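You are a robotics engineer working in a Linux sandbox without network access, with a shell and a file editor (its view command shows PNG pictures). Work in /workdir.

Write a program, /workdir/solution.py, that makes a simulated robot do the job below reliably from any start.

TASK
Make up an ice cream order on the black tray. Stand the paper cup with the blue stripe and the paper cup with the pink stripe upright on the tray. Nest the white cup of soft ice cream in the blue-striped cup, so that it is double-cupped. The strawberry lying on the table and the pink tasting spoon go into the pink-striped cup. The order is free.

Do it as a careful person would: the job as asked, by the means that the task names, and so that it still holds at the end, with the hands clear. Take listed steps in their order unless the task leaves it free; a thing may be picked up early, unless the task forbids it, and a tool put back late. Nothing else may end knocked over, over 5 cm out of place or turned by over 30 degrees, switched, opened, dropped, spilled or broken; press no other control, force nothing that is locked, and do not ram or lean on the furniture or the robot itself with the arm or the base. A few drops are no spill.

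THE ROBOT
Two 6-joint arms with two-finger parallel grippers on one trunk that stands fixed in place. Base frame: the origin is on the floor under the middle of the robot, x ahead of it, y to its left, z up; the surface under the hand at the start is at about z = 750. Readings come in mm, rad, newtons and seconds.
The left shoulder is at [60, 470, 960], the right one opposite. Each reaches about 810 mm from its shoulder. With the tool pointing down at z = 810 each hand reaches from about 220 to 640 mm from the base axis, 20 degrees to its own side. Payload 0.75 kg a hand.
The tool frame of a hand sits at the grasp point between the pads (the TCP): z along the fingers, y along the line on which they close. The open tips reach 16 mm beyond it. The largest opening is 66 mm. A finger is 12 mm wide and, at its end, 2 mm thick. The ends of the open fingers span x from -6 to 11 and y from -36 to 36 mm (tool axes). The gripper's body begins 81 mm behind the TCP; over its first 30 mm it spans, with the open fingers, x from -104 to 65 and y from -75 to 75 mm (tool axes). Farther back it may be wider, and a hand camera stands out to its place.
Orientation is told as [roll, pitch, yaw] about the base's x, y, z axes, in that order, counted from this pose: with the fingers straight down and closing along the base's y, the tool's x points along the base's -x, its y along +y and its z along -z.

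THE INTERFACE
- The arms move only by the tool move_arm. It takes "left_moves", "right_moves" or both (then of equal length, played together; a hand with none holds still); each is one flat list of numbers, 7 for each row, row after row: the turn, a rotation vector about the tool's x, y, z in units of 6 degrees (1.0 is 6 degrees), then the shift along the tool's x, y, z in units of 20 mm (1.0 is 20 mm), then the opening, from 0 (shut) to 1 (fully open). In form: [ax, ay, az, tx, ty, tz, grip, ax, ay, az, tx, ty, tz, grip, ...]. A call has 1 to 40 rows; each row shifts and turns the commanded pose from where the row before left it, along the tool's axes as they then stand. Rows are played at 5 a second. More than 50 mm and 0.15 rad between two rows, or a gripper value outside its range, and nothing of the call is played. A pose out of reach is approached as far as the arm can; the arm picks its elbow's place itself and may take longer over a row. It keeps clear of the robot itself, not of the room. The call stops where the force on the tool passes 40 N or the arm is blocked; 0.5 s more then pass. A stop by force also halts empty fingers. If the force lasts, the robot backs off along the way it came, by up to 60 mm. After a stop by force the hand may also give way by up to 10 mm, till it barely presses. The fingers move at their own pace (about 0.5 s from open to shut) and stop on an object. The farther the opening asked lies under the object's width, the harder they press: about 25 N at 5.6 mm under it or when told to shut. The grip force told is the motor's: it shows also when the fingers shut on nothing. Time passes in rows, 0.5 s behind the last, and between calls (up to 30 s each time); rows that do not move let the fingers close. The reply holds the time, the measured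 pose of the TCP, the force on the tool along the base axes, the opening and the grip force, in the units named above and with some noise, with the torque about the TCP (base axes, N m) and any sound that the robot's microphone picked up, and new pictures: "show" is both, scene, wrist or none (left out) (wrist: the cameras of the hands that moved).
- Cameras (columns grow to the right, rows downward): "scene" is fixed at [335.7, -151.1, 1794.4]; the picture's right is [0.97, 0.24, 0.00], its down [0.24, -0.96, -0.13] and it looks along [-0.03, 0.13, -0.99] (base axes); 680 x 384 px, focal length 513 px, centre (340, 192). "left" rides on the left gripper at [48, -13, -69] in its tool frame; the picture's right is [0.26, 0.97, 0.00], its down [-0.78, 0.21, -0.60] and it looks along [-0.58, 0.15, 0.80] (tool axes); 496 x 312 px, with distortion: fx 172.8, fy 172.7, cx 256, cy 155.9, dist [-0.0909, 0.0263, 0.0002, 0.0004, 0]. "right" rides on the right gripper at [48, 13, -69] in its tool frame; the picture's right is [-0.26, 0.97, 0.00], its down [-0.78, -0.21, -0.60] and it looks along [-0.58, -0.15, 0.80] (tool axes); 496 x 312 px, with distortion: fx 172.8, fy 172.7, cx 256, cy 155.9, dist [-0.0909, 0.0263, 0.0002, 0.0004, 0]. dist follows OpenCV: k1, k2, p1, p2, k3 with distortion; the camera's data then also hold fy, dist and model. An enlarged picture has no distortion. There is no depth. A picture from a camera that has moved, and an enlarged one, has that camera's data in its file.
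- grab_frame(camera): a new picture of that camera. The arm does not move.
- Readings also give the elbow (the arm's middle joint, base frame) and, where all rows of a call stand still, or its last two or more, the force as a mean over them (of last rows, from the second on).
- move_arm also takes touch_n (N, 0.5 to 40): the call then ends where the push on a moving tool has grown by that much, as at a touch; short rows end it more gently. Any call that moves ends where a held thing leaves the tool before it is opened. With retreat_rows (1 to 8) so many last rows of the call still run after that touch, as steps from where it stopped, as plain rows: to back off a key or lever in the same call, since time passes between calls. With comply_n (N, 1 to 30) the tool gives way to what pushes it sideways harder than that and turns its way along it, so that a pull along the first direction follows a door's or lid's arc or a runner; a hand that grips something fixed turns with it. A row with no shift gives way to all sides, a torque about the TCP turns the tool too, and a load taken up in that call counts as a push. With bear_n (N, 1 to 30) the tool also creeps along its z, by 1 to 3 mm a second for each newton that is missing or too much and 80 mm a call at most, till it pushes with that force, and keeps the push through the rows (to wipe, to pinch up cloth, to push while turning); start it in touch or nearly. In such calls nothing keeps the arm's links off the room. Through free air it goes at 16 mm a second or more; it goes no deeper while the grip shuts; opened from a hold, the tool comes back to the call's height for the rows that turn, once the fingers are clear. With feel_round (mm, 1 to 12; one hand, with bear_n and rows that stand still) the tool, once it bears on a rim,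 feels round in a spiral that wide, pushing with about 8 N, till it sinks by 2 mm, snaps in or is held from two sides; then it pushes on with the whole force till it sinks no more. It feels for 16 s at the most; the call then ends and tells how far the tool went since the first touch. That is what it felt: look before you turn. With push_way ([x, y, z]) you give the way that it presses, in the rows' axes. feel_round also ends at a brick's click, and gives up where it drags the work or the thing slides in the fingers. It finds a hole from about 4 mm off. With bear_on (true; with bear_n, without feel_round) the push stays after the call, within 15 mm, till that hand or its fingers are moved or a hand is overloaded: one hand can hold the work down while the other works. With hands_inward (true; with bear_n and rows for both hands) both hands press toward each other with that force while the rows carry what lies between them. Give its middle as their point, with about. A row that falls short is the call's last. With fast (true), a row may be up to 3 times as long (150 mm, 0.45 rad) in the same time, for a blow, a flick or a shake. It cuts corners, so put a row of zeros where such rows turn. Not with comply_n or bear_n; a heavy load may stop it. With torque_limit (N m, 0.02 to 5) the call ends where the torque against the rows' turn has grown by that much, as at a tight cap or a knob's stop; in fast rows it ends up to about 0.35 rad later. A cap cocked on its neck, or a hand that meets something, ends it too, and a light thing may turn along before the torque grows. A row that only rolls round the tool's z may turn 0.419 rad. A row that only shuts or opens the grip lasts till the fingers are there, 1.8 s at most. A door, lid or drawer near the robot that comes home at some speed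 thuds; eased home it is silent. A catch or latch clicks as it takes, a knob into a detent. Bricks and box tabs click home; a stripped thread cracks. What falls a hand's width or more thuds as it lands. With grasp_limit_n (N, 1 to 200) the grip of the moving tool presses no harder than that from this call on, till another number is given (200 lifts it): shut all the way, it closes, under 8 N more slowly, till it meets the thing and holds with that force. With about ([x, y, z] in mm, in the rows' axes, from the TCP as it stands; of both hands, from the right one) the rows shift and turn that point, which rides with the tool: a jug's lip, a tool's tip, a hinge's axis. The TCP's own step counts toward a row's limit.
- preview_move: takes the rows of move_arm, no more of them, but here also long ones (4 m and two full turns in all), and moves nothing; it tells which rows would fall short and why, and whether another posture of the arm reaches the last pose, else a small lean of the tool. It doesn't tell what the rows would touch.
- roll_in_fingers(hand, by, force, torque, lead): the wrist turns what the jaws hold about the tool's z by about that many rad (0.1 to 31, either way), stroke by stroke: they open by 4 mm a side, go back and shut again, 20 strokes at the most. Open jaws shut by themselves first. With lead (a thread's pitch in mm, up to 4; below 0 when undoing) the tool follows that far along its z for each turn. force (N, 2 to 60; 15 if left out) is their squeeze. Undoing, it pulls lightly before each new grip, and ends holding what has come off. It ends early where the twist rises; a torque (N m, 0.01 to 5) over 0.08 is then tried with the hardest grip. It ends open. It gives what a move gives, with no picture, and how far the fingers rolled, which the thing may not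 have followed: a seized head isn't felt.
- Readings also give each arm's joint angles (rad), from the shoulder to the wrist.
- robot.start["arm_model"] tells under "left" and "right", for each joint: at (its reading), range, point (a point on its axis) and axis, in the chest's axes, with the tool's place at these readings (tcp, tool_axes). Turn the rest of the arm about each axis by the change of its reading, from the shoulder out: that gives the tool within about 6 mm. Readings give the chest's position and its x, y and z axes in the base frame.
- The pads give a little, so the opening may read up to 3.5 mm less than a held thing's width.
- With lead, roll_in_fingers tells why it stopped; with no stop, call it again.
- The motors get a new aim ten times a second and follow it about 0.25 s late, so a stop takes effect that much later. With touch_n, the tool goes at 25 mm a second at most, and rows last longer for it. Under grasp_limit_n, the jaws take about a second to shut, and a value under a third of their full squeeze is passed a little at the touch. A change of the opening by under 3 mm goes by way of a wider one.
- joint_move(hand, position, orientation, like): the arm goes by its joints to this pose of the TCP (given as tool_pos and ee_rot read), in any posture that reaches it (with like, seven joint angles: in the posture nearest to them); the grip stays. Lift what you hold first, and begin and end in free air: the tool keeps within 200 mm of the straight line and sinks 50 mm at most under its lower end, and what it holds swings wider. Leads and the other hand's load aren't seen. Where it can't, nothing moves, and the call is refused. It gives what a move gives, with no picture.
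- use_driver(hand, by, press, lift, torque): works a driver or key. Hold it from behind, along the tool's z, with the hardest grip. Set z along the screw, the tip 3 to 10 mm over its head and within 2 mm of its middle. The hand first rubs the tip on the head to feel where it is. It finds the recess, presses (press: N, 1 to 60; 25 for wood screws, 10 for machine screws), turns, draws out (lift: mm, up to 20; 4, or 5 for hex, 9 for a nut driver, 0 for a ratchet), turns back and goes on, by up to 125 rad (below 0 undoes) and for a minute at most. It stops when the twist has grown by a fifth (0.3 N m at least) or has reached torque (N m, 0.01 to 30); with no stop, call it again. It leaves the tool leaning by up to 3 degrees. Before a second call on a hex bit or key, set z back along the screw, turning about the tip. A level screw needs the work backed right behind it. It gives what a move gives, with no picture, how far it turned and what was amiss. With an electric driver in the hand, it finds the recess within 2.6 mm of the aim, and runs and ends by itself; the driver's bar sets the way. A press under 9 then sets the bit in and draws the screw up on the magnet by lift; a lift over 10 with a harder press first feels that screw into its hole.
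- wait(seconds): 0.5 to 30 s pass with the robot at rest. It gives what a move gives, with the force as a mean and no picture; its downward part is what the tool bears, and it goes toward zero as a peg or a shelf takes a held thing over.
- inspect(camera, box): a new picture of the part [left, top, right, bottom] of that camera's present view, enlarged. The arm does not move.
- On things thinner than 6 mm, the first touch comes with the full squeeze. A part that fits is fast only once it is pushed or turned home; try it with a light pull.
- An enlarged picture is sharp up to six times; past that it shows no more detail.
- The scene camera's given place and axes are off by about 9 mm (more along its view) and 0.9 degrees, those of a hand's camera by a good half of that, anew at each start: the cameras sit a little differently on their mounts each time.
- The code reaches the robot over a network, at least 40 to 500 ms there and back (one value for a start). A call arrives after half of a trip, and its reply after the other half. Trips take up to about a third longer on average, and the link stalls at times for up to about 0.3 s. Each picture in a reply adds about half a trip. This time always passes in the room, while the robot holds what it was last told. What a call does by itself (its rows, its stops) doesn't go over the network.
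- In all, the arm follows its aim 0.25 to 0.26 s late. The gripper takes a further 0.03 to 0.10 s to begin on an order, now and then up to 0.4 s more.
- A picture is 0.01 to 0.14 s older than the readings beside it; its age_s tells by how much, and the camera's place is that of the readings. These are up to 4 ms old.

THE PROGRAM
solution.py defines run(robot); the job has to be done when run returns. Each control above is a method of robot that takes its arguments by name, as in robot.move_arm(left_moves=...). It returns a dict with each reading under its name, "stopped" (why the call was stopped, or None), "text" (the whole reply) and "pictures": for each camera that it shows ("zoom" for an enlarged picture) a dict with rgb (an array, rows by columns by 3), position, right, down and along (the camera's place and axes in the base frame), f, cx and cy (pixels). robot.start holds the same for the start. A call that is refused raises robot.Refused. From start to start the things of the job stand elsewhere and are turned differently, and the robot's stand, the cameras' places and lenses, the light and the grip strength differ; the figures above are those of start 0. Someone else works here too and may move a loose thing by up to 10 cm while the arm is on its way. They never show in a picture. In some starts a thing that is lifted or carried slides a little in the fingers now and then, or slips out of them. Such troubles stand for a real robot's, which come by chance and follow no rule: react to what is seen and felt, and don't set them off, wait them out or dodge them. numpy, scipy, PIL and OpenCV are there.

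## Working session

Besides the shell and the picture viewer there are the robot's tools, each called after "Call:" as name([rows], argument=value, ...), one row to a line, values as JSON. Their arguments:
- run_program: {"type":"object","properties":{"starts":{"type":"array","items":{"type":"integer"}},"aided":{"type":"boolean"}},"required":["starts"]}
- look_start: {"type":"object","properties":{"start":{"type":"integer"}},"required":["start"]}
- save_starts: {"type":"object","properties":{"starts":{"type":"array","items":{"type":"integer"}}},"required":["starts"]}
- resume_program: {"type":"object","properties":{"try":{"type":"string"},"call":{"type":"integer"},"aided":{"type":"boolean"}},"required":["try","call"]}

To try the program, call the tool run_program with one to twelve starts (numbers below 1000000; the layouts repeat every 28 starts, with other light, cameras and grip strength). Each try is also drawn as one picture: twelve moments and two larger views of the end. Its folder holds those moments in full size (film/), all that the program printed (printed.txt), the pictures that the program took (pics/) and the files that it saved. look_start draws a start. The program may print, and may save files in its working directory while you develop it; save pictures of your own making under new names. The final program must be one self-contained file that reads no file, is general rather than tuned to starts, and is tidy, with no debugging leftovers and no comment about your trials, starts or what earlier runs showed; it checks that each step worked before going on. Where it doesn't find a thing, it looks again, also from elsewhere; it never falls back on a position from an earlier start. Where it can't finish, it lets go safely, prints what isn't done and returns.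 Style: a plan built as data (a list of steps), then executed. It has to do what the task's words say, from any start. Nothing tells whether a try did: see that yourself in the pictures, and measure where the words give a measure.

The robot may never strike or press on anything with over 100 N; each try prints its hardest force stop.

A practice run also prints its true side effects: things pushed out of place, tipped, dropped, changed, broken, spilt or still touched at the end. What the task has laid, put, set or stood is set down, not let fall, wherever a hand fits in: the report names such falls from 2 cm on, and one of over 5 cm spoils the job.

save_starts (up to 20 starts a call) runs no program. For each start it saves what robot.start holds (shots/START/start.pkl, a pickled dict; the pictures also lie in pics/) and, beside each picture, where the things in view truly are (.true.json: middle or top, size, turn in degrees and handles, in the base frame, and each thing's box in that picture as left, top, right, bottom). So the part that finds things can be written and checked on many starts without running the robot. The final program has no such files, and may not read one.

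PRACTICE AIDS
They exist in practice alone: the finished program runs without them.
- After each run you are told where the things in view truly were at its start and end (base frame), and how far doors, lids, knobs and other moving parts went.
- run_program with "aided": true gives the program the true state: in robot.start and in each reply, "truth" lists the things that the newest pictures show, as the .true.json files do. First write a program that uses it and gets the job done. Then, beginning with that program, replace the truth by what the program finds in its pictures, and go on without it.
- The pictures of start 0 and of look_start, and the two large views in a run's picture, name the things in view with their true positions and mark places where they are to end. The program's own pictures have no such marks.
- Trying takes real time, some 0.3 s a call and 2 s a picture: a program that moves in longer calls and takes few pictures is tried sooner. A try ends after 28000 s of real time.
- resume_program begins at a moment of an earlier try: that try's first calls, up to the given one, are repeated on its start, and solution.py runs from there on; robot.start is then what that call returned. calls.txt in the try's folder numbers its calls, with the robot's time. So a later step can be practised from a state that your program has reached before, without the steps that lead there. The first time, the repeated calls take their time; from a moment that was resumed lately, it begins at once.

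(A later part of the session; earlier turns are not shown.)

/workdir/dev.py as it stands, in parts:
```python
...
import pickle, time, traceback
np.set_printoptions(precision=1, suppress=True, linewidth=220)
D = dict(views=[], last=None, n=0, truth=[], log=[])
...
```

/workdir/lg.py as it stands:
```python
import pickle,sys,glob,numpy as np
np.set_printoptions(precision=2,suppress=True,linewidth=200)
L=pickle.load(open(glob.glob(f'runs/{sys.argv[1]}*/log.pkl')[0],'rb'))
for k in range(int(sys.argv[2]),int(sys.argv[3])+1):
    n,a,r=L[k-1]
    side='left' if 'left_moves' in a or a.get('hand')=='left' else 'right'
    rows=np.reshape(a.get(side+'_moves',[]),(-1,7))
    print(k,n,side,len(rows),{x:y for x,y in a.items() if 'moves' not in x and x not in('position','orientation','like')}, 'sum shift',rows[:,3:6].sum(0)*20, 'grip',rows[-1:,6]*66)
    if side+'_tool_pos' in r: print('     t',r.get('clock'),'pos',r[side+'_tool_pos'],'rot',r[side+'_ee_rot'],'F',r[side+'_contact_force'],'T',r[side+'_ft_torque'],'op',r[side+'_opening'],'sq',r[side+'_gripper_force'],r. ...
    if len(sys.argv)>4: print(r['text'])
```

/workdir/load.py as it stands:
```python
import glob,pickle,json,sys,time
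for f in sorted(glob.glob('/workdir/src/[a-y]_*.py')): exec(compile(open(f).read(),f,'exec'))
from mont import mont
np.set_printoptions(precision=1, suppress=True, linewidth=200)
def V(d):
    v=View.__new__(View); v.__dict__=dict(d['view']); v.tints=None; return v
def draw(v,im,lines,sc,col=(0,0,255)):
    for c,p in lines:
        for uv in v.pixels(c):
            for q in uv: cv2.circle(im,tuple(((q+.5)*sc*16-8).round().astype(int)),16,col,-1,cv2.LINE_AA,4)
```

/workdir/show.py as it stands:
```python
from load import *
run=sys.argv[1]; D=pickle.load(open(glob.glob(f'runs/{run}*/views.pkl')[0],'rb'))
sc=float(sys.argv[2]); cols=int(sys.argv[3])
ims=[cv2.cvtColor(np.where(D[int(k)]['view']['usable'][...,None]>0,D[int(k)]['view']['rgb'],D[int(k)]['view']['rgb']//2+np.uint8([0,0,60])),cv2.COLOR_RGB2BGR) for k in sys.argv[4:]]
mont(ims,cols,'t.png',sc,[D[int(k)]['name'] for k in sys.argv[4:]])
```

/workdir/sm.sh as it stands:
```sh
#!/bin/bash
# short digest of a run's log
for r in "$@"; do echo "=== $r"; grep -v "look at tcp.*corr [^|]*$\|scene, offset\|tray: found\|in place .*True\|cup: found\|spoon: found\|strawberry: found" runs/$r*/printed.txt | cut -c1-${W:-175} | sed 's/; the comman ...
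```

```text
  [86 c285] right look at tcp [ 449.7 -121.1  942. ] corr [-0.   0.1 -0.1]
      spoon: found ([4.04], 203) [487.9 -86.2 754. ] in pink cup  true [506.0, -88.0, 804.0] tilt 113 z [754.0, 855.0]
      strawberry: found ([], 286) [487.9 -86.2 754. ] in pink cup  true [494.0, -85.0, 773.0] tilt 0 z [758.0, 787.0]
   missing [] left [] others [] shift [array([1. , 7.6, 0.5]), array([-4.8, -1.5,  2.2])]
wall 1237 calls 286

start 151: the program ran to its end; ended at 403 s after 174 calls; force stops 0; side effects: none; picture: runs/020_start151/film.png
truly, at the start (base frame, mm): blue striped paper cup middle [266.0, -76.0, 786.0], turned 17.0 degrees; serving tray middle [526.0, -23.0, 758.0], turned 178.0 degrees; small white ice cream cup middle [397.0, -220.0, 804.0], turned -126.0 degrees; pink striped paper cup middle [537.0, 237.0, 786.0], turned -98.0 degrees; strawberry middle [646.0, 112.0, 765.0], turned -6.0 degrees; tasting spoon middle [262.0, 92.0, 752.0], turned 72.0 degrees; marker pen middle [500.0, -270.0, 759.0], turned -85.0 degrees; data lead plug middle [578.0, -315.0, 753.0], turned -165.0 degrees; tasting spoon middle [621.0, 453.0, 752.0], turned -89.0 degrees
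truly, at the end (base frame, mm): blue striped paper cup middle [519.0, -92.0, 790.0], turned -70.0 degrees; serving tray middle [526.0, -23.0, 758.0], turned 178.0 degrees; small white ice cream cup middle [519.0, -92.0, 834.0], turned 179.0 degrees; pink striped paper cup middle [529.0, 47.0, 790.0], turned -77.0 degrees; strawberry middle [526.0, 57.0, 776.0], turned -97.0 degrees; tasting spoon middle [521.0, 52.0, 803.0], turned -68.0 degrees; sundae bowl middle [290.0, -620.0, 773.0], turned -90.0 degrees; paper cup middle [505.0, 590.0, 786.0], turned -40.0 degrees; kitchen scale tare button middle [464.0, -695.0, 769.0], slid to -0.0 (shut 0.0, open 2.0); sundae bowl middle [290.0, -755.0, 773.0], turned -90.0 degrees; paper cup middle [510.0, 690.0, 786.0], turned -90.0 degrees; kitchen scale middle [550.0, -640.0, 759.0], turned -90.0 degrees; marker pen middle [500.0, -270.0, 759.0], turned -85.0 degrees; green striped paper cup middle [615.0, 590.0, 786.0], turned 160.0 degrees; data lead plug middle [606.0, -502.0, 753.0], turned -140.0 degrees; tasting spoon middle [621.0, 453.0, 752.0], turned -89.0 degrees
truly, parts that move: kitchen scale tare button slides from 0 (shut) to 2 (open) mm: -0 at the start, -0 to -0 on the way, -0 at the end; dial turns from 0 (shut) to 355 (open) degrees: 0 at the start, 0 to 0 on the way, 0 at the end
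54.0, 825.0]
  [46 c143] right look at tcp [ 391.8 -148.3  875.4] corr [-0.7  1.1 -8.8] | held white cup model-true [ 1.7 -4.4 -1.2] tilt 1 op 62.5 sq 11.1
      blue cup: found [0.76] [519.8 -95.8 754. ] in tray  moved 1.9 err [ 0.8 -2.8]
  [47 c147] right look at tcp [ 515.2 -103.9  897.3] corr [-0.5  0.9  0.5] | held white cup model-true [ 0.2 -4.6 -0.2] tilt 0 op 62.5 sq 11.3
      in place blue cup: True (array([0.9, 0. , 1.1]), 0.83) [ 0.8 -2.8]
  [48 c148] holds white cup: True refit [0. 0. 0.] turn 0 op 62.5 sq 11.3 tcp [ 515.2 -103.9  897.3] model-true [ 0.2 -4.6 -0.2] tilt 0 vs 0
    c154 fingers 58: opening 61.7 squeeze 12.6 tcp [ 516.4 -104.5  840.4] tilt 55 stretch 445
    c156 fingers 66: opening 65.9 squeeze 0.1 tcp [ 516.8 -104.3  841.9] tilt 55 stretch 444
  [49 c159] right look at tcp [ 499.8 -139.6  930.2] corr [ 0.1 -0.4  0.9]
      white cup: found [1.01] [520.3 -95.  780. ] in blue cup  moved 1.7 err [ 1.3 -3. ] true [519.0, -92.0, 834.0] tilt 0 z [780.0, 888.0]
SURVEY (call 159)
  [50 c161] scene, offset -2.2645765518057956
      tray: found 0.85 [528.2 -34.6 754. ] in None  err [  2.2 -11.6] yaw err 0
      white cup: found [0.33] [ 520.6 -101.3  754. ] in tray  err [ 1.6 -9.3]
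      spoon: NOT FOUND [] true [521.0, 52.0, 803.0] tilt 124 z [756.0, 850.0]
      strawberry: NOT FOUND [] true [526.0, 57.0, 776.0] tilt 105 z [753.0, 798.0]
  [51 c163] left look at tcp [269.8 299.9 961.9] corr [ 0.1 -0.6  0.2]
  [52 c165] left look at tcp [379.1 204.7 904.6] corr [-0.4 -0.2 -0.8]
      cup: found [0.71] [530.8  34.4 754. ] in tray pink moved 3.6 err [  1.8 -12.6]
  [53 c167] left look at tcp [ 470.6  154.  1018.1] corr [-0.6 -0.2  1.1]
      pink cup: found [0.87] [529.1  35.5 754. ] in tray  moved 2.0 err [  0.1 -11.5]
  [54 c168] left look at tcp [ 470.3  154.1 1019.1] corr [-0.3  0.1  1. ]
      spoon: found ([], 494) [529.1  35.5 754. ] in pink cup  true [521.0, 52.0, 803.0] tilt 124 z [756.0, 850.0]
      strawberry: found ([], 115) [529.1  35.5 754. ] in pink cup  true [526.0, 57.0, 776.0] tilt 105 z [753.0, 798.0]
  [55 c171] right look at tcp [ 270.7 -299.6  962.5] corr [ 0.5 -0.1 -0.1]
  [56 c173] right look at tcp [ 342.7 -218.2  890.8] corr [-0.2 -0.1  1. ]
      white cup: found [0.86] [520.5 -96.1 780. ] in blue cup  moved 26.5 err [ 1.5 -4.1] true [519.0, -92.0, 834.0] tilt 0 z [780.0, 888.0]
   missing [] left [] others [array([506.3, 578.9])] shift [array([  5.5, -12.3,   0.6]), array([9.2, 0. , 1.5])]
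wall 737 calls 174

start 152: the program ran to its end; ended at 710 s after 318 calls; force stops 0; side effects: served cup tipped; paper cup tipped; picture: runs/020_start152/film.png
truly, at the start (base frame, mm): blue striped paper cup middle [229.0, -146.0, 786.0], turned -52.0 degrees; serving tray middle [472.0, -69.0, 758.0], turned -84.0 degrees; small white ice cream cup middle [393.0, -311.0, 804.0], turned 158.0 degrees; pink striped paper cup middle [311.0, 147.0, 786.0], turned -63.0 degrees; strawberry middle [532.0, 109.0, 765.0], turned -82.0 degrees; tasting spoon middle [265.0, -45.0, 752.0], turned -153.0 degrees; marker pen middle [500.0, -320.0, 759.0], turned -85.0 degrees; data lead plug middle [578.0, -365.0, 753.0], turned -165.0 degrees
truly, at the end (base frame, mm): blue striped paper cup middle [515.0, -142.0, 800.0], turned 137.0 degrees; serving tray middle [474.0, -72.0, 758.0], turned -83.0 degrees; small white ice cream cup middle [519.0, -184.0, 788.0], turned -163.0 degrees; pink striped paper cup middle [410.0, -76.0, 790.0], turned -7.0 degrees; strawberry middle [416.0, -83.0, 776.0], turned 115.0 degrees; tasting spoon middle [423.0, -76.0, 804.0], turned 135.0 degrees; sundae bowl middle [290.0, -670.0, 773.0], turned -90.0 degrees; paper cup middle [505.0, 540.0, 786.0], turned -40.0 degrees; paper cup middle [510.0, 640.0, 786.0], turned -90.0 degrees; marker pen middle [500.0, -320.0, 759.0], turned -85.0 degrees; kitchen scale tare button middle [464.0, -745.0, 769.0], slid to -0.0 (shut 0.0, open 2.0); green striped paper cup middle [615.0, 540.0, 786.0], turned 160.0 degrees; sundae bowl middle [290.0, -805.0, 773.0], turned -90.0 degrees; data lead plug middle [578.0, -365.0, 753.0], turned -165.0 degrees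; kitchen scale middle [550.0, -690.0, 759.0], turned -90.0 degrees; data lead plug middle [606.0, -552.0, 753.0], turned -140.0 degrees
truly, parts that move: kitchen scale tare button slides from 0 (shut) to 2 (open) mm: -0 at the start, -0 to -0 on the way, -0 at the end
. ] in table None moved 0.1 err [ -5.1 -10. ]
  [86 c284] left look at tcp [443.4 342.6 974.2] corr [-0.2  0.5 -0.2]
      cup: found [0.87] [500.  530.1 750. ] in table None moved 0.2 err [-5.  -9.9]
  [87 c286] left look at tcp [512.  377.1 971.2] corr [0.1 0.2 0.3]
      cup: found [0.73] [610.2 530.6 750. ] in table None moved 0.1 err [-4.8 -9.4]
  [88 c289] right look at tcp [ 467.7 -259.   965.6] corr [-1.4  0.8 -3.5]
      white cup: NOT FOUND [] true [519.0, -184.0, 788.0] tilt 105 z [727.0, 849.0]
  [89 c292] left look at tcp [297.4 128.4 969.5] corr [-0.9 -1.2  1.1]
      white cup: found [0.37, 0.18, 0.13] [848.5 514.1 750. ] in table  err [329.5 698.1] true [519.0, -184.0, 788.0] tilt 105 z [727.0, 849.0]
  [90 c294] left look at tcp [352.9 372.7 900.9] corr [-0.1  1.3 -1.8]
      cup: found [0.76] [501.2 534.7 750. ] in table None moved 4.8 err [-3.8 -5.3]
  [91 c296] left look at tcp [418.7 425.7 903.1] corr [-0.3  0.5 -0.6]
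      cup: found [0.57] [612.1 535.  750. ] in table None moved 4.8 err [-2.9 -5. ]
  [92 c298] left look at tcp [552.8 452.1 960.4] corr [-0.3  0.8 -0.4]
      white cup: NOT FOUND [0.38] true [519.0, -184.0, 788.0] tilt 105 z [727.0, 849.0]
  [93 c300] left look at tcp [532.4 447.4 978.6] corr [ 0.7 -0.5  0.3]
      white cup: NOT FOUND [0.39] true [519.0, -184.0, 788.0] tilt 105 z [727.0, 849.0]
  [94 c303] right look at tcp [ 299.2 -129.5  973.1] corr [-0.   0.8  2.3]
  [95 c306] left look at tcp [330.  400.7 970.2] corr [ 0.   0.1 -0.1]
  [96 c308] left look at tcp [337.1 440.5 935.6] corr [-0.3  0.6 -0.3]
      cup: found [0.78] [500.4 535.1 750. ] in table None moved 0.9 err [-4.6 -4.9]
  [97 c310] left look at tcp [428.2 430.2 902.6] corr [1.6 1.2 0.1]
      cup: found [0.58] [611.  535.8 750. ] in table None moved 1.3 err [-4.  -4.2]
  [98 c312] left look at tcp [553.4 446.9 957.8] corr [ 0.1  0.4 -0.4]
      white cup: NOT FOUND [0.4] true [519.0, -184.0, 788.0] tilt 105 z [727.0, 849.0]
  [99 c314] left look at tcp [535.6 442.6 976.3] corr [ 0.1 -0.4 -0. ]
      white cup: NOT FOUND [0.4] true [519.0, -184.0, 788.0] tilt 105 z [727.0, 849.0]
  [100 c317] right look at tcp [ 329.1 -400.7  967.5] corr [-1.4 -0.2 -1.7]
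   missing ['blue cup'] left ['blue cup', 'white cup'] others [array([500.4, 535.1]), array([611. , 535.8])] shift [array([-8.5, -3.6, -0.7]), array([ -4. , -11.2,  -0.1])]
Not done: the blue cup is not in its place (tray).
Not done: the white cup is not in its place (blue cup).
wall 1147 calls 318

start 153: the program ran to its end; ended at 561 s after 259 calls; force stops 0; side effects: serving tray was pushed out of place; picture: runs/020_start153/film.png
truly, at the start (base frame, mm): blue striped paper cup middle [246.0, -141.0, 786.0], turned -137.0 degrees; serving tray middle [526.0, -87.0, 758.0], turned 36.0 degrees; small white ice cream cup middle [312.0, -272.0, 804.0], turned -38.0 degrees; pink striped paper cup middle [373.0, 159.0, 786.0], turned -81.0 degrees; strawberry middle [493.0, 235.0, 765.0], turned 159.0 degrees; tasting spoon middle [287.0, 104.0, 752.0], turned 83.0 degrees; marker pen middle [450.0, -320.0, 759.0], turned -85.0 degrees; data lead plug middle [528.0, -365.0, 753.0], turned -165.0 degrees; tasting spoon middle [571.0, 403.0, 752.0], turned -89.0 degrees
truly, at the end (base frame, mm): blue striped paper cup middle [539.0, -141.0, 790.0], turned 88.0 degrees; serving tray middle [577.0, -195.0, 758.0], turned 39.0 degrees; small white ice cream cup middle [539.0, -141.0, 834.0], turned -111.0 degrees; pink striped paper cup middle [616.0, -245.0, 790.0], turned 169.0 degrees; strawberry middle [623.0, -247.0, 771.0], turned 106.0 degrees; tasting spoon middle [627.0, -253.0, 804.0], turned -169.0 degrees; paper cup middle [455.0, 540.0, 786.0], turned -40.0 degrees; sundae bowl middle [240.0, -670.0, 773.0], turned -90.0 degrees; paper cup middle [460.0, 640.0, 786.0], turned -90.0 degrees; marker pen middle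 [450.0, -320.0, 759.0], turned -85.0 degrees; green striped paper cup middle [565.0, 540.0, 786.0], turned 160.0 degrees; kitchen scale tare button middle [414.0, -745.0, 769.0], slid to -0.0 (shut 0.0, open 2.0); data lead plug middle [556.0, -552.0, 753.0], turned -140.0 degrees; kitchen scale middle [500.0, -690.0, 759.0], turned -90.0 degrees; data lead plug middle [528.0, -365.0, 753.0], turned -165.0 degrees; paper cup middle [570.0, 640.0, 786.0], turned 110.0 degrees
truly, parts that move: kitchen scale tare button slides from 0 (shut) to 2 (open) mm: -0 at the start, -0 to -0 on the way, -0 at the end
.2] tilt 0 op 62.6 sq 9.6
      blue cup: found [0.76] [ 530.8 -139.5  754. ] in tray  moved 2.2 err [-4.2  2.5]
    c231 settle(3) [-1.9 -2.5 -6.9] -> [ 0.3 -0.2 -1. ]
  [65 c232] right look at tcp [ 525.7 -146.7  899.7] corr [-1.   0.8  0.4] | held white cup model-true [-7.9  0.1 -0.8] tilt 0 op 62.6 sq 10.0
      in place blue cup: True (array([-3.4, -1.7, -0.3]), 0.78) [-4.2  2.5]
  [66 c233] holds white cup: True refit [0. 0. 0.] turn 0 op 62.6 sq 10.0 tcp [ 525.7 -146.7  899.7] model-true [-7.9  0.1 -0.8] tilt 0 vs 0
    c239 fingers 59: opening 59.6 squeeze 7.1 tcp [ 527.  -147.3  841.1] tilt 55 stretch 438
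    c241 fingers 66: opening 66.1 squeeze 0.0 tcp [ 528.  -147.1  841.7] tilt 55 stretch 439
  [67 c244] right look at tcp [ 492.7 -175.   931.7] corr [-0.3 -0.1  0.7]
      white cup: found [1.02] [ 532.4 -139.   780. ] in blue cup  moved 2.3 err [-6.6  2. ] true [539.0, -141.0, 834.0] tilt 1 z [779.0, 888.0]
SURVEY (call 244)
  [68 c246] scene, offset 18.71340073087637
      tray: found 0.92 [ 568.8 -192.   754. ] in None  err [-8.2  3. ] yaw err -0
      white cup: found [0.71, 0.2, 0.17] [ 531.5 -137.1  754. ] in tray  err [-7.5  3.9]
      spoon: NOT FOUND [] true [627.0, -253.0, 804.0] tilt 120 z [755.0, 853.0]
      strawberry: NOT FOUND [] true [623.0, -247.0, 771.0] tilt 80 z [747.0, 796.0]
  [69 c248] left look at tcp [267.1 297.  961. ] corr [-0.3 -0.9 -0.4]
  [70 c251] right look at tcp [ 267.6 -299.2  956.9] corr [ 0.3 -0.5 -0.7]
  [71 c253] right look at tcp [ 399.6 -296.7  889.9] corr [-0.9 -0.  -0.4]
      cup: found [0.74] [ 609.3 -244.6  754. ] in tray pink moved 2.0 err [-6.7  0.4]
  [72 c255] right look at tcp [ 394.7 -226.5  855.2] corr [-0.2  1.3  0.1]
      white cup: found [1.06] [ 532.7 -139.9  780. ] in blue cup  moved 26.2 err [-6.3  1.1] true [539.0, -141.0, 834.0] tilt 1 z [779.0, 888.0]
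  [73 c257] right look at tcp [ 525.  -243.9  948.2] corr [0.4 1.7 2.7]
      pink cup: found [0.86] [ 608.5 -243.6  754. ] in tray  moved 1.2 err [-7.5  1.4]
  [74 c258] right look at tcp [ 525.  -243.7  950. ] corr [-0.   0.3  1.8]
      spoon: found ([3.89], 611) [ 608.5 -243.6  754. ] in pink cup  true [627.0, -253.0, 804.0] tilt 120 z [755.0, 853.0]
      strawberry: found ([], 291) [ 608.5 -243.6  754. ] in pink cup  true [623.0, -247.0, 771.0] tilt 80 z [747.0, 796.0]
   missing [] left [] others [array([556.4, 539.8]), array([446.5, 540.1])] shift [array([-12.1,  -5.9,   0.8]), array([-14.1,   1.3,   2.2])]
wall 974 calls 259

start 154: the program ran to its end; ended at 448 s after 196 calls; force stops 0; side effects: none; picture: runs/020_start154/film.png
truly, at the start (base frame, mm): blue striped paper cup middle [359.0, 33.0, 786.0], turned 151.0 degrees; serving tray middle [559.0, -21.0, 758.0], turned -76.0 degrees; small white ice cream cup middle [305.0, -209.0, 804.0], turned -140.0 degrees; pink striped paper cup middle [441.0, 214.0, 786.0], turned 100.0 degrees; strawberry middle [660.0, 223.0, 765.0], turned 178.0 degrees; tasting spoon middle [240.0, 46.0, 752.0], turned -163.0 degrees; marker pen middle [500.0, -270.0, 759.0], turned -85.0 degrees; data lead plug middle [578.0, -315.0, 753.0], turned -165.0 degrees
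truly, at the end (base frame, mm): blue striped paper cup middle [498.0, -25.0, 790.0], turned 131.0 degrees; serving tray middle [559.0, -21.0, 758.0], turned -76.0 degrees; small white ice cream cup middle [498.0, -25.0, 833.0], turned 143.0 degrees; pink striped paper cup middle [615.0, 16.0, 790.0], turned 48.0 degrees; strawberry middle [619.0, 10.0, 776.0], turned 162.0 degrees; tasting spoon middle [635.0, 3.0, 810.0], turned -156.0 degrees; sundae bowl middle [290.0, -620.0, 773.0], turned -90.0 degrees; paper cup middle [505.0, 590.0, 786.0], turned -40.0 degrees; sundae bowl middle [290.0, -755.0, 773.0], turned -90.0 degrees; kitchen scale tare button middle [464.0, -695.0, 769.0], slid to -0.0 (shut 0.0, open 2.0); paper cup middle [510.0, 690.0, 786.0], turned -90.0 degrees; kitchen scale middle [550.0, -640.0, 759.0], turned -90.0 degrees; marker pen middle [500.0, -270.0, 759.0], turned -85.0 degrees; green striped paper cup middle [615.0, 590.0, 786.0], turned 160.0 degrees; data lead plug middle [606.0, -502.0, 753.0], turned -140.0 degrees; tasting spoon middle [621.0, 453.0, 752.0], turned -89.0 degrees
truly, parts that move: kitchen scale tare button slides from 0 (shut) to 2 (open) mm: -0 at the start, -0 to -0 on the way, -0 at the end; dial turns from 0 (shut) to 355 (open) degrees: 0 at the start, 0 to 0 on the way, 0 at the end
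   white cup: found [0.88, 0.2, 0.15] [503.5 -19.4 754. ] in tray  err [5.5 5.6]
      spoon: NOT FOUND [] true [635.0, 3.0, 810.0] tilt 87 z [755.0, 865.0]
      strawberry: NOT FOUND [] true [619.0, 10.0, 776.0] tilt 99 z [753.0, 799.0]
  [51 c170] left look at tcp [272.9 296.1 959.5] corr [ 0.8 -1.1  0.8]
  [52 c172] left look at tcp [434.9 138.3 901.1] corr [ 1.8 -1.3  4.2]
      cup: found [0.78] [618.5  17.2 754. ] in tray pink moved 2.6 err [3.5 1.2]
  [53 c175] right look at tcp [ 271.4 -301.1  961.7] corr [ 0.1 -0.1 -0.9]
  [54 c177] right look at tcp [ 355.8 -188.6  896.6] corr [-1.   0.8 -1.3]
      white cup: found [0.95] [500.8 -25.1 780. ] in blue cup  moved 26.8 err [ 2.8 -0.1] true [498.0, -25.0, 833.0] tilt 0 z [779.0, 888.0]
  [55 c180] left look at tcp [472.1 259.2 967.5] corr [ 0.5  0.4 -0. ]
      spoon: NOT FOUND ([], 0) true [635.0, 3.0, 810.0] tilt 87 z [755.0, 865.0]
      strawberry: NOT FOUND ([], 0) true [619.0, 10.0, 776.0] tilt 99 z [753.0, 799.0]
  [56 c183] right look at tcp [ 467.7 -258.5  970.7] corr [-1.1 -0.1 -1.2]
      spoon: NOT FOUND ([], 0) true [635.0, 3.0, 810.0] tilt 87 z [755.0, 865.0]
      strawberry: NOT FOUND ([], 0) true [619.0, 10.0, 776.0] tilt 99 z [753.0, 799.0]
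  [57 c186] left look at tcp [301.6 129.7 969.2] corr [ 1.7  0.2 -0.2]
      spoon: NOT FOUND ([], 0) true [635.0, 3.0, 810.0] tilt 87 z [755.0, 865.0]
      strawberry: NOT FOUND ([], 0) true [619.0, 10.0, 776.0] tilt 99 z [753.0, 799.0]
  [58 c189] right look at tcp [ 298.  -126.8  971. ] corr [-0.2  1.  -0.1]
      spoon: NOT FOUND ([], 0) true [635.0, 3.0, 810.0] tilt 87 z [755.0, 865.0]
      strawberry: NOT FOUND ([], 0) true [619.0, 10.0, 776.0] tilt 99 z [753.0, 799.0]
  [59 c192] left look at tcp [331.7 398.5 967.5] corr [ 0.2  0.5 -0.4]
      spoon: NOT FOUND ([], 0) true [635.0, 3.0, 810.0] tilt 87 z [755.0, 865.0]
      strawberry: NOT FOUND ([], 0) true [619.0, 10.0, 776.0] tilt 99 z [753.0, 799.0]
  [60 c195] right look at tcp [ 329.6 -399.2  968.9] corr [ 0.3  0.6 -0.8]
      spoon: NOT FOUND ([], 0) true [635.0, 3.0, 810.0] tilt 87 z [755.0, 865.0]
      strawberry: NOT FOUND ([], 0) true [619.0, 10.0, 776.0] tilt 99 z [753.0, 799.0]
   missing ['spoon', 'strawberry'] left ['spoon', 'strawberry'] others [array([507.4, 593.2]), array([617.9, 593. ])] shift [array([1.8, 1. , 0.8]), array([5.7, 0. , 1.1])]
Not done: the spoon is not in its place (pink cup).
Not done: the strawberry is not in its place (pink cup).
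wall 763 calls 196
```

```bash
cd /workdir && sed -i 's/^np.set_printoptions(precision=1, suppress=True, linewidth=220)/&\nimport builtins\nLOGFILE = open("log.txt", "w")\ndef print(*a, **k):\n    builtins.print(*a, file=LOGFILE, flush=True)\n    if a and str(a[0]).startswith(("Trying", "Not done", "While", "wall")): builtins.print(*a)/' dev.py && sed -i 's#runs/$r\*/printed.txt#$(ls runs/$r*/log.txt 2>/dev/null || ls runs/$r*/printed.txt)#' sm.sh && awk '/STEP.*white/{f=1} f' runs/020_start142/printed.txt | cut -c1-200 | sed 's/; the commanded pose is now.*//' | head -42
```

```text
STEP right white cup -> blue cup [ 0.  0. 26.] (call 126, t 248.9)
  [40 c129] right look at tcp [ 405.8 -182.   905.5] corr [ 1.8 -4.1 -0.6]
      white cup: found [0.37] [ 375.1 -137.5  750. ] in table  moved 1.9 err [  2.1 -14.5]
  [41 c131] right look at tcp [ 410.4 -183.2  810.5] corr [-0.6 -0.4 -0.1]
      in place white cup: True (array([-0.2, -1.5,  1. ]), 0.83) [  2.1 -14.5]
    c134 fingers 57: opening 63.0 squeeze 9.7 tcp [ 380.1 -145.   810.8] tilt 54 stretch 475
  [42 c136] holds white cup: False refit [0. 0. 0.] turn 0 op 66.0 sq 0.1 tcp [ 379.5 -145.2  840.8] model-true [  0.7 -14.4   7.2] tilt 2 vs 0
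Trying again: the white cup isn't in the right hand.
  [43 c137] holds white cup: False refit [0. 0. 0.] turn 0 op 66.0 sq 0.1 tcp [ 379.5 -145.2  840.8] model-true [  1.7 -14.4   7.2] tilt 2 vs 0
    c139 fingers 62: opening 64.2 squeeze 8.7 tcp [ 380.3 -145.7  841.6] tilt 55 stretch 476
    c141 fingers 66: opening 66.1 squeeze 0.2 tcp [ 380.3 -146.4  841.3] tilt 54 stretch 477
SURVEY (call 142)
  [44 c144] scene, offset -1.9991578835838695
      tray: found 0.94 [546.2  32.  754. ] in None  err [  2.2 -13. ] yaw err -0
      white cup: NOT FOUND [0.2] true [297.0, -486.0, 1028.0] tilt 24 z [962.0, 1094.0]
      spoon: NOT FOUND [] true [616.0, 29.0, 810.0] tilt 78 z [755.0, 864.0]
      strawberry: NOT FOUND [] true [613.0, 55.0, 777.0] tilt 39 z [749.0, 805.0]
  [45 c146] left look at tcp [272.  301.1 964.8] corr [-0.9  0.9 -0.3]
  [46 c148] left look at tcp [293.9 145.  901.5] corr [ 0.9 -0.2  0.9]
      cup: found [0.79] [478.3  28.7 754. ] in tray blue moved 1.7 err [  3.3 -13.3]
  [47 c150] left look at tcp [399.4  91.5 898.9] corr [0.8 0.2 0.6]
      cup: found [0.73] [610.9  37.8 754. ] in tray pink moved 1.7 err [  2.9 -13.2]
  [48 c153] right look at tcp [ 270.7 -303.6  960.2] corr [ 0.7 -1.9 -0.5]
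  [49 c156] left look at tcp [467.8 260.4 969.1] corr [-1.2  0.3 -3.1]
      white cup: NOT FOUND [0.21] true [299.0, -482.0, 1028.0] tilt 22 z [963.0, 1093.0]
      spoon: NOT FOUND ([], 0) true [616.0, 29.0, 810.0] tilt 78 z [755.0, 864.0]
      strawberry: NOT FOUND ([], 0) true [613.0, 55.0, 777.0] tilt 39 z [749.0, 805.0]
  [50 c159] right look at tcp [ 468.2 -258.3  966.7] corr [-1.1 -0.7 -1.1]
      white cup: found [0.5, 0.45] [ 609.2 -273.6  750. ] in table  err [144.2 -32.6] true [465.0, -241.0, 944.0] tilt 21 z [879.0, 1009.0]
      spoon: NOT FOUND ([], 0) true [616.0, 29.0, 810.0] tilt 78 z [755.0, 864.0]
      strawberry: NOT FOUND ([], 0) true [613.0, 55.0, 777.0] tilt 39 z [749.0, 805.0]
  [51 c162] left look at tcp [303.8 126.8 973.5] corr [ 1.9 -1.   2.4]
      spoon: NOT FOUND ([], 0) true [616.0, 29.0, 810.0] tilt 78 z [755.0, 864.0]
      strawberry: NOT FOUND ([], 0) true [613.0, 55.0, 777.0] tilt 39 z [749.0, 805.0]
  [52 c165] right look at tcp [ 298.3 -127.3  969.5] corr [-0.9  2.4  0.1]
      spoon: NOT FOUND ([], 0) true [616.0, 29.0, 810.0] tilt 78 z [755.0, 864.0]
      strawberry: NOT FOUND ([], 0) true [613.0, 55.0, 777.0] tilt 39 z [749.0, 805.0]
  [53 c168] left look at tcp [327.4 401.9 967.7] corr [-1.8  1.3 -2.5]
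      spoon: NOT FOUND ([], 0) true [616.0, 29.0, 810.0] tilt 78 z [755.0, 864.0]
      strawberry: NOT FOUND ([], 0) true [613.0, 55.0, 777.0] tilt 39 z [749.0, 805.0]
  [54 c171] right look at tcp [ 328.4 -399.6  968.6] corr [ 0.1 -0.  -1.2]
      spoon: NOT FOUND ([], 0) true [616.0, 29.0, 810.0] tilt 78 z [755.0, 864.0]
```

View /workdir/runs/020_start142/film.png

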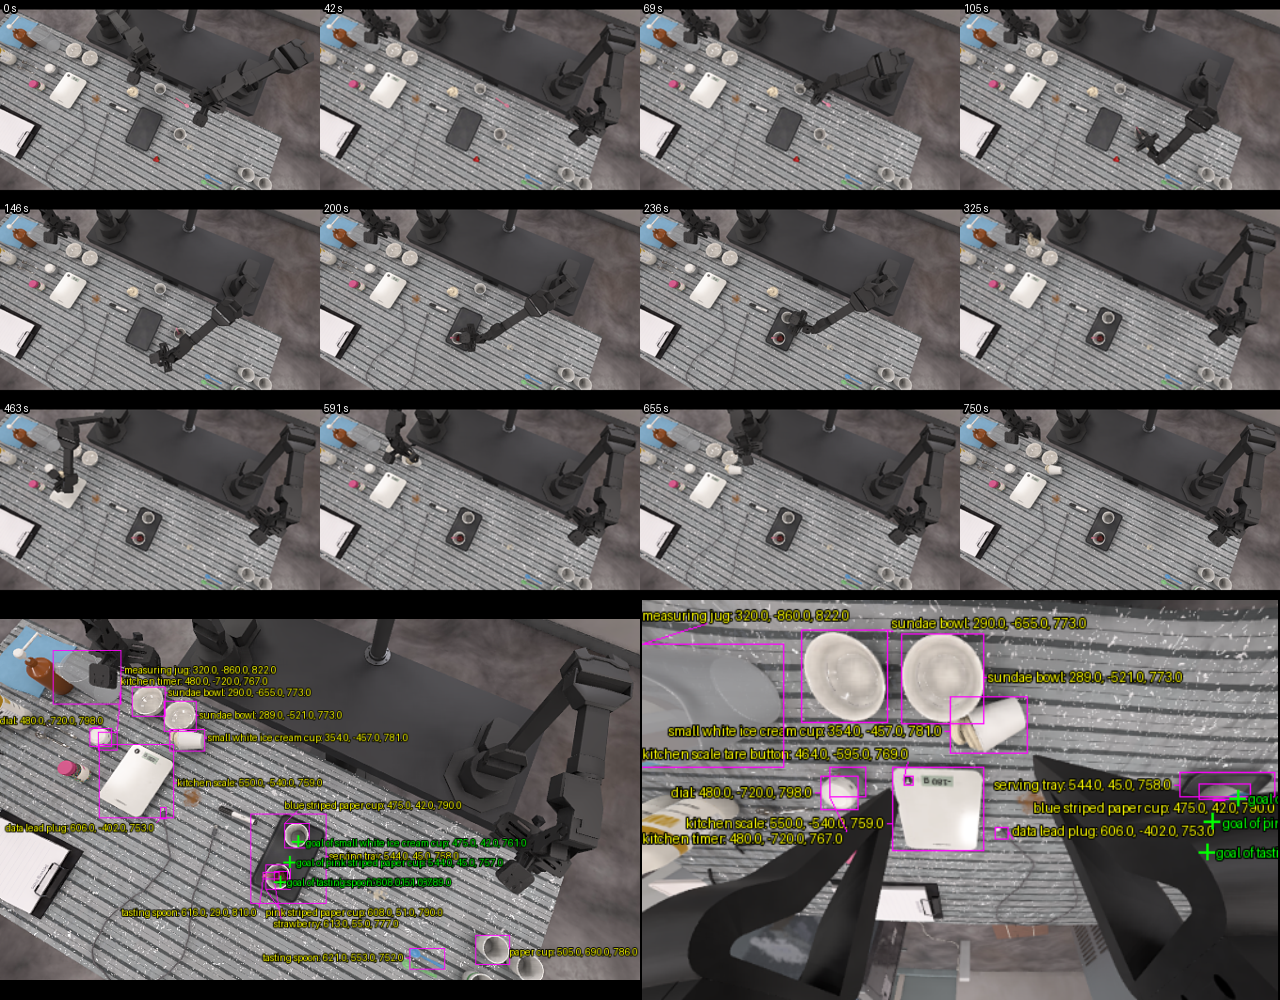

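```bash
cd /workdir && python3 lg.py 020_start142 132 142 2>&1 | cut -c1-200; python3 lg.py 020_start142 135 135 1 | grep -v "^left\|^chest" | cut -c1-300; for r in 143 149 152 153; do echo == $r; grep -n "STEP\|Trying\|While\|SURVEY\|holds.*False\|!!" runs/020_start$r/printed.txt | cut -c1-150 | sed 's/; the commanded pose is now.*//'; done
```

```text
132 move_arm right 6 {} sum shift [-36.58  -4.05  34.41] grip [66.]
     t 271.3 pos [370.2, -129.8, 802.2] rot [0.026, -0.902, 2.28] F [16.6, 7.5, -8.8] T [-0.02, 0.22, 0.28] op 65.9 sq 0.1 None
133 move_arm right 1 {} sum shift [6.15 1.93 4.04] grip [66.]
     t 272.2 pos [370.0, -130.0, 802.1] rot [0.028, -0.9, 2.278] F [-3.6, -2.8, -1.1] T [0.13, 0.05, -0.03] op 65.9 sq 0.1 None
134 move_arm right 6 {'grasp_limit_n': 12} sum shift [0. 0. 0.] grip [57.]
     t 274.7 pos [370.3, -129.7, 802.4] rot [0.022, -0.9, 2.285] F [-6.8, -2.1, -1.0] T [0.0, -0.17, -0.19] op 63.0 sq 9.7 None
135 move_arm right 4 {} sum shift [-32.    -4.1  -26.89] grip [57.]
     t 276.3 pos [370.2, -129.8, 832.1] rot [0.037, -0.903, 2.274] F [-1.0, 1.1, -10.4] T [0.01, -0.35, -0.32] op 66.0 sq 0.1 None
136 grab_frame right 0 {'camera': 'right'} sum shift [0. 0. 0.] grip []
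137 grab_frame right 0 {'camera': 'right'} sum shift [0. 0. 0.] grip []
138 move_arm right 1 {} sum shift [8.35 4.26 8.18] grip [57.]
     t 277.8 pos [371.5, -130.1, 832.6] rot [0.028, -0.899, 2.286] F [7.3, 3.1, -1.4] T [-0.08, 0.26, 0.32] op 63.9 sq 11.3 None
139 move_arm right 3 {'grasp_limit_n': 200} sum shift [0. 0. 0.] grip [62.]
     t 279.1 pos [371.0, -130.3, 832.9] rot [0.033, -0.901, 2.283] F [-9.0, -4.5, -0.1] T [0.04, -0.31, -0.32] op 64.2 sq 8.7 None
140 move_arm right 1 {} sum shift [-0.09 -0.25 -1.23] grip [62.]
     t 280.0 pos [371.0, -131.1, 832.5] rot [0.04, -0.895, 2.278] F [-4.1, -2.2, -3.3] T [0.1, -0.08, -0.1] op 64.2 sq 9.1 None
141 move_arm right 5 {} sum shift [0. 0. 0.] grip [66.]
     t 281.8 pos [371.1, -131.0, 832.6] rot [0.037, -0.895, 2.283] F [-1.7, -1.5, -1.9] T [-0.01, 0.12, 0.11] op 66.1 sq 0.2 None
142 move_arm right 4 {} sum shift [-52.78  -3.17 -45.15] grip [66.]
     t 283.3 pos [372.7, -130.2, 889.6] rot [0.035, -0.885, 2.279] F [-2.7, -0.3, -10.4] T [0.08, -0.3, -0.33] op 66.1 sq 0.1 None
135 move_arm right 4 {} sum shift [-32.    -4.1  -26.89] grip [57.]
     t 276.3 pos [370.2, -129.8, 832.1] rot [0.037, -0.903, 2.274] F [-1.0, 1.1, -10.4] T [0.01, -0.35, -0.32] op 66.0 sq 0.1 None
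clock: 276.3
right_tool_pos: [370.2, -129.8, 832.1]
right_ee_rot: [0.037, -0.903, 2.274]
right_contact_force: [-1.0, 1.1, -10.4]
right_ft_torque: [0.01, -0.35, -0.32]
right_opening: 66.0
right_gripper_force: 0.1
right_joint angles: [0.496, 0.719, 0.0, 1.539, 0.899, 1.328, -2.234]
right_elbow: [272.4, -353.7, 1143.5]
right joints allow a turn about the tool's z of: [5.236, -0.698]
== 143
1:SURVEY (call 0)
17:STEP left spoon -> pink cup [ 0.  0. 26.] (call 13, t 35.0)
51:STEP left strawberry -> pink cup [ 0.  0. 26.] (call 50, t 112.0)
71:STEP left pink cup -> tray [65.  0.  0.] (call 76, t 159.3)
77:   !! call 85 move_arm stopped in row 6 (left hand): the held thing left the tool
80:   !! call 90 move_arm stopped in row 5 (left hand): the held thing left the tool
98:Trying again: the tray can't be seen in its place.
99:  [34 c105] holds pink cup: False refit [0. 0. 0.] turn 0 op 58.0 sq 3.3 tcp [444.4 -83.8 850.3] model-true [ 3.4 -5.5 12.2] tilt 23 vs 0
101:SURVEY (call 108)
139:STEP right blue cup -> tray [-65.  20.   0.] (call 147, t 335.4)
144:   !! call 156 move_arm stopped in row 6 (right hand): the held thing left the tool
147:   !! call 161 move_arm stopped in row 6 (right hand): the held thing left the tool
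159:STEP right white cup -> blue cup [ 0.  0. 26.] (call 175, t 412.3)
176:SURVEY (call 199)
== 149
1:SURVEY (call 0)
15:STEP left pink cup -> table [420.  60.   0.] (call 13, t 36.8)
20:   !! call 22 move_arm stopped in row 8 (left hand): the held thing left the tool
35:STEP left spoon -> pink cup [ 0.  0. 26.] (call 38, t 102.9)
66:STEP left strawberry -> pink cup [ 0.  0. 26.] (call 72, t 182.2)
87:Trying again: the left hand doesn't open.
92:While letting go: the left hand doesn't open.
97:While letting go: the left hand doesn't open.
102:While letting go: the left hand doesn't open.
103:SURVEY (call 122)
155:STEP right blue cup -> tray [-65. -20.   0.] (call 171, t 437.8)
171:STEP right white cup -> blue cup [ 0.  0. 26.] (call 192, t 496.4)
188:SURVEY (call 219)
== 152
1:SURVEY (call 0)
15:STEP right spoon -> pink cup [ 0.  0. 26.] (call 11, t 31.3)
44:Trying again: the spoon didn't end up where it should.
46:SURVEY (call 47)
64:STEP left strawberry -> pink cup [ 0.  0. 26.] (call 60, t 139.1)
84:STEP left pink cup -> tray [-65.   0.   0.] (call 86, t 188.8)
90:   !! call 95 move_arm stopped in row 6 (left hand): the held thing left the tool
91:   !! call 96 joint_move stopped (left hand): the held thing left the tool
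94:   !! call 101 move_arm stopped in row 6 (left hand): the held thing left the tool
103:  [34 c110] holds pink cup: False refit [0. 0. 0.] turn 0 op 56.4 sq 0.1 tcp [400.8 -75.9 835. ] model-true [  35.8 -115.8   31. ] tilt 0 vs 0
104:Trying again: the pink cup isn't in the left hand.
105:  [35 c111] holds pink cup: False refit [0. 0. 0.] turn 0 op 56.4 sq 0.1 tcp [400.8 -75.9 835. ] model-true [  35.8 -115.8   31. ] tilt 0 vs 0
107:SURVEY (call 114)
124:STEP left pink cup -> tray [-65.   0.   0.] (call 126, t 271.4)
129:   !! call 134 move_arm stopped in row 6 (left hand): the held thing left the tool
130:   !! call 135 joint_move stopped (left hand): the held thing left the tool
142:   !! call 149 move_arm stopped in row 1 (left hand): the held thing left the tool
147:STEP right blue cup -> tray [65.  0.  0.] (call 159, t 326.7)
153:   !! call 174 move_arm stopped in row 6 (right hand): the held thing left the tool
154:   !! call 175 joint_move stopped (right hand): the held thing left the tool
157:   !! call 180 move_arm stopped in row 6 (right hand): the held thing left the tool
158:   !! call 181 joint_move stopped (right hand): the held thing left the tool
160:  [52 c184] holds blue cup: False refit [0. 0. 0.] turn 0 op 62.7 sq 0.1 tcp [ 228.8 -156.   836.6] model-true [-6.  -8.7 33.7] tilt 1 vs 0
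161:Trying again: the blue cup isn't in the right hand.
162:  [53 c185] holds blue cup: False refit [0. 0. 0.] turn 0 op 62.7 sq 0.1 tcp [ 228.8 -156.   836.6] model-true [ -7.  -10.7  32.7] tilt 4 vs 0
165:SURVEY (call 190)
182:STEP right blue cup -> tray [65.  0.  0.] (call 202, t 414.8)
187:   !! call 210 move_arm stopped in row 6 (right hand): the held thing left the tool
188:   !! call 211 joint_move stopped (right hand): the held thing left the tool
191:   !! call 216 move_arm stopped in row 6 (right hand): the held thing left the tool
203:STEP right white cup -> blue cup [ 0.  0. 26.] (call 230, t 467.8)
228:Trying again: the white cup didn't end up where it should.
229:SURVEY (call 267)
== 153
1:SURVEY (call 0)
16:STEP left spoon -> pink cup [ 0.  0. 26.] (call 13, t 37.5)
46:STEP left strawberry -> pink cup [ 0.  0. 26.] (call 47, t 115.1)
66:STEP left pink cup -> tray [-65.   0.   0.] (call 71, t 164.2)
86:Trying again: the left hand can't get at the tray.
92:SURVEY (call 100)
112:STEP left pink cup -> table [360.   0.   0.] (call 114, t 262.0)
117:   !! call 123 move_arm stopped in row 8 (left hand): the held thing left the tool
118:   !! call 124 joint_move stopped (left hand): the held thing left the tool
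121:   !! call 129 move_arm stopped in row 7 (left hand): the held thing left the tool
132:STEP right pink cup -> tray [65.  0.  0.] (call 142, t 321.3)
137:   !! call 151 move_arm stopped in row 7 (right hand): the held thing left the tool
138:   !! call 152 joint_move stopped (right hand): the held thing left the tool
141:   !! call 157 move_arm stopped in row 5 (right hand): the held thing left the tool
142:   !! call 158 joint_move stopped (right hand): the held thing left the tool
143:   !! call 159 joint_move stopped (right hand): the held thing left the tool
144:   !! call 160 joint_move stopped (right hand): the held thing left the tool
161:STEP right blue cup -> tray [-65.   0.   0.] (call 180, t 390.0)
167:   !! call 190 move_arm stopped in row 8 (right hand): the held thing left the tool
168:   !! call 191 joint_move stopped (right hand): the held thing left the tool
169:   !! call 192 joint_move stopped (right hand): the held thing left the tool
172:   !! call 197 move_arm stopped in row 6 (right hand): the held thing left the tool
186:STEP right white cup -> blue cup [ 0.  0. 26.] (call 216, t 451.8)
204:SURVEY (call 244)
```

```bash
cd /workdir && sed -n 71,100p runs/020_start143/printed.txt | cut -c1-200 | sed 's/; the commanded pose is now.*//'; echo; sed -n 66,91p runs/020_start153/printed.txt | cut -c1-200 | sed 's/; the commanded pose is now.*//'
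```

```text
STEP left pink cup -> tray [65.  0.  0.] (call 76, t 159.3)
    c78 fingers 66: opening 66.2 squeeze 0.2 tcp [346.  216.5 924.7] tilt 1 stretch 417
  [26 c80] left look at tcp [308.7 106.8 859.2] corr [ 0.1  0.2 -0.3]
      pink cup: found [0.64] [340.  204.3 750. ] in table  moved 2.4 err [-2.   6.3]
  [27 c82] left look at tcp [322.3 151.6 803.7] corr [ 0.6 -0.1  0.3]
      in place pink cup: True (array([-0.1, -0.6,  1.4]), 0.5) [-2.   6.3]
   !! call 85 move_arm stopped in row 6 (left hand): the held thing left the tool
    c86 fingers 57: opening 56.9 squeeze 1.2 tcp [337.5 196.6 802.1] tilt 55 stretch 486
    c88 fingers 66: opening 65.6 squeeze 0.1 tcp [337.7 196.3 802.3] tilt 55 stretch 487
   !! call 90 move_arm stopped in row 5 (left hand): the held thing left the tool
    c91 fingers 57: opening 56.7 squeeze 2.6 tcp [337.9 195.8 802.7] tilt 55 stretch 487
  [28 c93] holds pink cup: True refit [ 0.  0. 15.] turn 0 op 56.9 sq 8.5 tcp [337.  197.  834.6] model-true [-2.   6.5 -2.4] tilt 2 vs 0
  [29 c94] scene, offset -16.424681859694196
      blue cup: found [0.79] [ 265.6 -101.6  750. ] in table  moved 0.6 err [-3.4 10.4]
      white cup: found [0.5] [ 234.7 -350.7  750. ] in table  moved 1.3 err [-1.3  8.3]
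  [30 c96] scene, offset -16.424681859694196
      tray: found 0.58 [ 452. -109.  754.] in None  moved 39.2 err [-5. 48.] yaw err -178
      in place tray: False None [-5. 48.]
  [31 c100] scene, offset -16.424681859694196
      tray: found 0.53 [ 454.2 -134.6  754. ] in None  moved 25.7 err [-5.8 57.4] yaw err -177
      in place tray: False None [-5.8 57.4]
  [32 c102] scene, offset -16.424681859694196
      tray: found 0.54 [ 454.6 -153.2  754. ] in None  moved 18.6 err [-5.4 49.8] yaw err -178
      in place tray: False None [-5.4 49.8]
  [33 c104] scene, offset -16.424681859694196
      tray: found 0.86 [ 456.8 -190.   754. ] in None  moved 36.9 err [-3.2 13. ] yaw err -180
      in place tray: False None [-3.2 13. ]
Trying again: the tray can't be seen in its place.
  [34 c105] holds pink cup: False refit [0. 0. 0.] turn 0 op 58.0 sq 3.3 tcp [444.4 -83.8 850.3] model-true [ 3.4 -5.5 12.2] tilt 23 vs 0
    c107 fingers 66: opening 65.7 squeeze 0.3 tcp [444.  -84.7 850.6] tilt 55 stretch 522

STEP left pink cup -> tray [-65.   0.   0.] (call 71, t 164.2)
    c73 fingers 66: opening 66.0 squeeze 0.1 tcp [386.1 181.9 874.5] tilt 0 stretch 452
  [24 c75] left look at tcp [338.  110.4 899. ] corr [-0.8 -1.7 -0.6]
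      pink cup: found [0.76] [363.6 154.8 750. ] in table  moved 1.3 err [-7.4 -4.2]
  [25 c77] left look at tcp [325.8 111.3 802.7] corr [0.3 0.  0. ]
      in place pink cup: True (array([-0.2, -2.1,  1.6]), 0.59) [-7.4 -4.2]
    c80 fingers 57: opening 57.8 squeeze 4.8 tcp [358.  146.3 802.4] tilt 54 stretch 485
  [26 c82] holds pink cup: True refit [ 0.  0. -1.] turn 0 op 57.1 sq 4.9 tcp [357.6 147.4 832.7] model-true [-7.7 -5.8 -0.4] tilt 0 vs 0
  [27 c83] scene, offset 18.71340073087637
      blue cup: found [0.81] [ 238.  -139.3  750. ] in table  moved 0.3 err [-8.   1.7]
      white cup: found [0.68] [ 303.9 -269.7  750. ] in table  moved 0.4 err [-8.1  2.3]
  [28 c85] scene, offset 18.71340073087637
      tray: found 0.56 [ 528.6 -121.6  754. ] in None  moved 38.1 err [-32.4  36.4] yaw err -1
      in place tray: False None [-32.4  36.4]
  [29 c87] scene, offset 18.71340073087637
      tray: found 0.57 [ 540.6 -151.4  754. ] in None  moved 32.1 err [-30.4  31.6] yaw err -0
      in place tray: False None [-30.4  31.6]
  [30 c89] scene, offset 18.71340073087637
      tray: found 0.62 [ 557.6 -179.4  754. ] in None  moved 32.8 err [-19.4  15.6] yaw err 1
      in place tray: False None [-19.4  15.6]
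Trying again: the left hand can't get at the tray.
  [31 c90] holds pink cup: True refit [ 0.  0. 12.] turn 0 op 60.2 sq 5.2 tcp [493.5 -94.1 834.2] model-true [  2.4 -19.9  11.2] tilt 34 vs 0
      in place table: True None None
  [32 c92] holds pink cup: True refit [0. 0. 3.] turn 0 op 57.1 sq 2.6 tcp [410.2   0.5 840.7] model-true [  8.9 -10.3  11.6] tilt 31 vs 1
    c96 settle(1.5) [ 2.5 -5.  11.9] -> [-0.7 -2.7  5.3]
    c98 fingers 66: opening 66.1 squeeze 0.1 tcp [410.6  -2.9 824.3] tilt 55 stretch 502
```

```bash
cd /workdir && python3 lg.py 020_start153 80 90 2>&1 | grep -v grab_frame | cut -c1-170; python3 show.py 020_start153 0.9 2 27 28 29 30
```

```text
80 move_arm left 8 {'grasp_limit_n': 7} sum shift [0. 0. 0.] grip [56.7]
     t 185.8 pos [362.3, 164.4, 797.6] rot [0.103, -0.904, 0.827] F [-3.4, 5.1, 1.0] T [-0.11, 0.02, -0.05] op 57.8 sq 4.8 None
81 move_arm left 4 {} sum shift [-30.92   3.87 -23.6 ] grip [56.7]
     t 187.4 pos [361.8, 165.2, 827.5] rot [0.106, -0.906, 0.827] F [8.5, -14.7, -8.1] T [-0.34, -0.07, -0.21] op 57.1 sq 4.9 None
84 move_arm left 19 {} sum shift [ -33.47 -195.     46.58] grip [56.7]
     t 194.4 pos [487.7, -9.1, 830.4] rot [0.014, -0.927, -0.328] F [-10.1, 13.5, 6.6] T [0.17, 0.0, 0.39] op 61.2 sq 5.2 None
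86 move_arm left 7 {} sum shift [-15.85 -28.37  19.26] grip [56.7]
     t 198.3 pos [499.8, -43.6, 832.3] rot [-0.025, -0.935, -0.471] F [-11.7, 15.3, 6.5] T [0.28, -0.12, 0.31] op 60.6 sq 5.1 None
88 move_arm left 9 {} sum shift [-17.09 -21.    20.24] grip [56.7]
     t 202.0 pos [511.5, -76.2, 833.7] rot [-0.026, -0.941, -0.654] F [-10.3, 16.9, 8.3] T [0.3, 0.05, 0.24] op 60.2 sq 5.2 None
```

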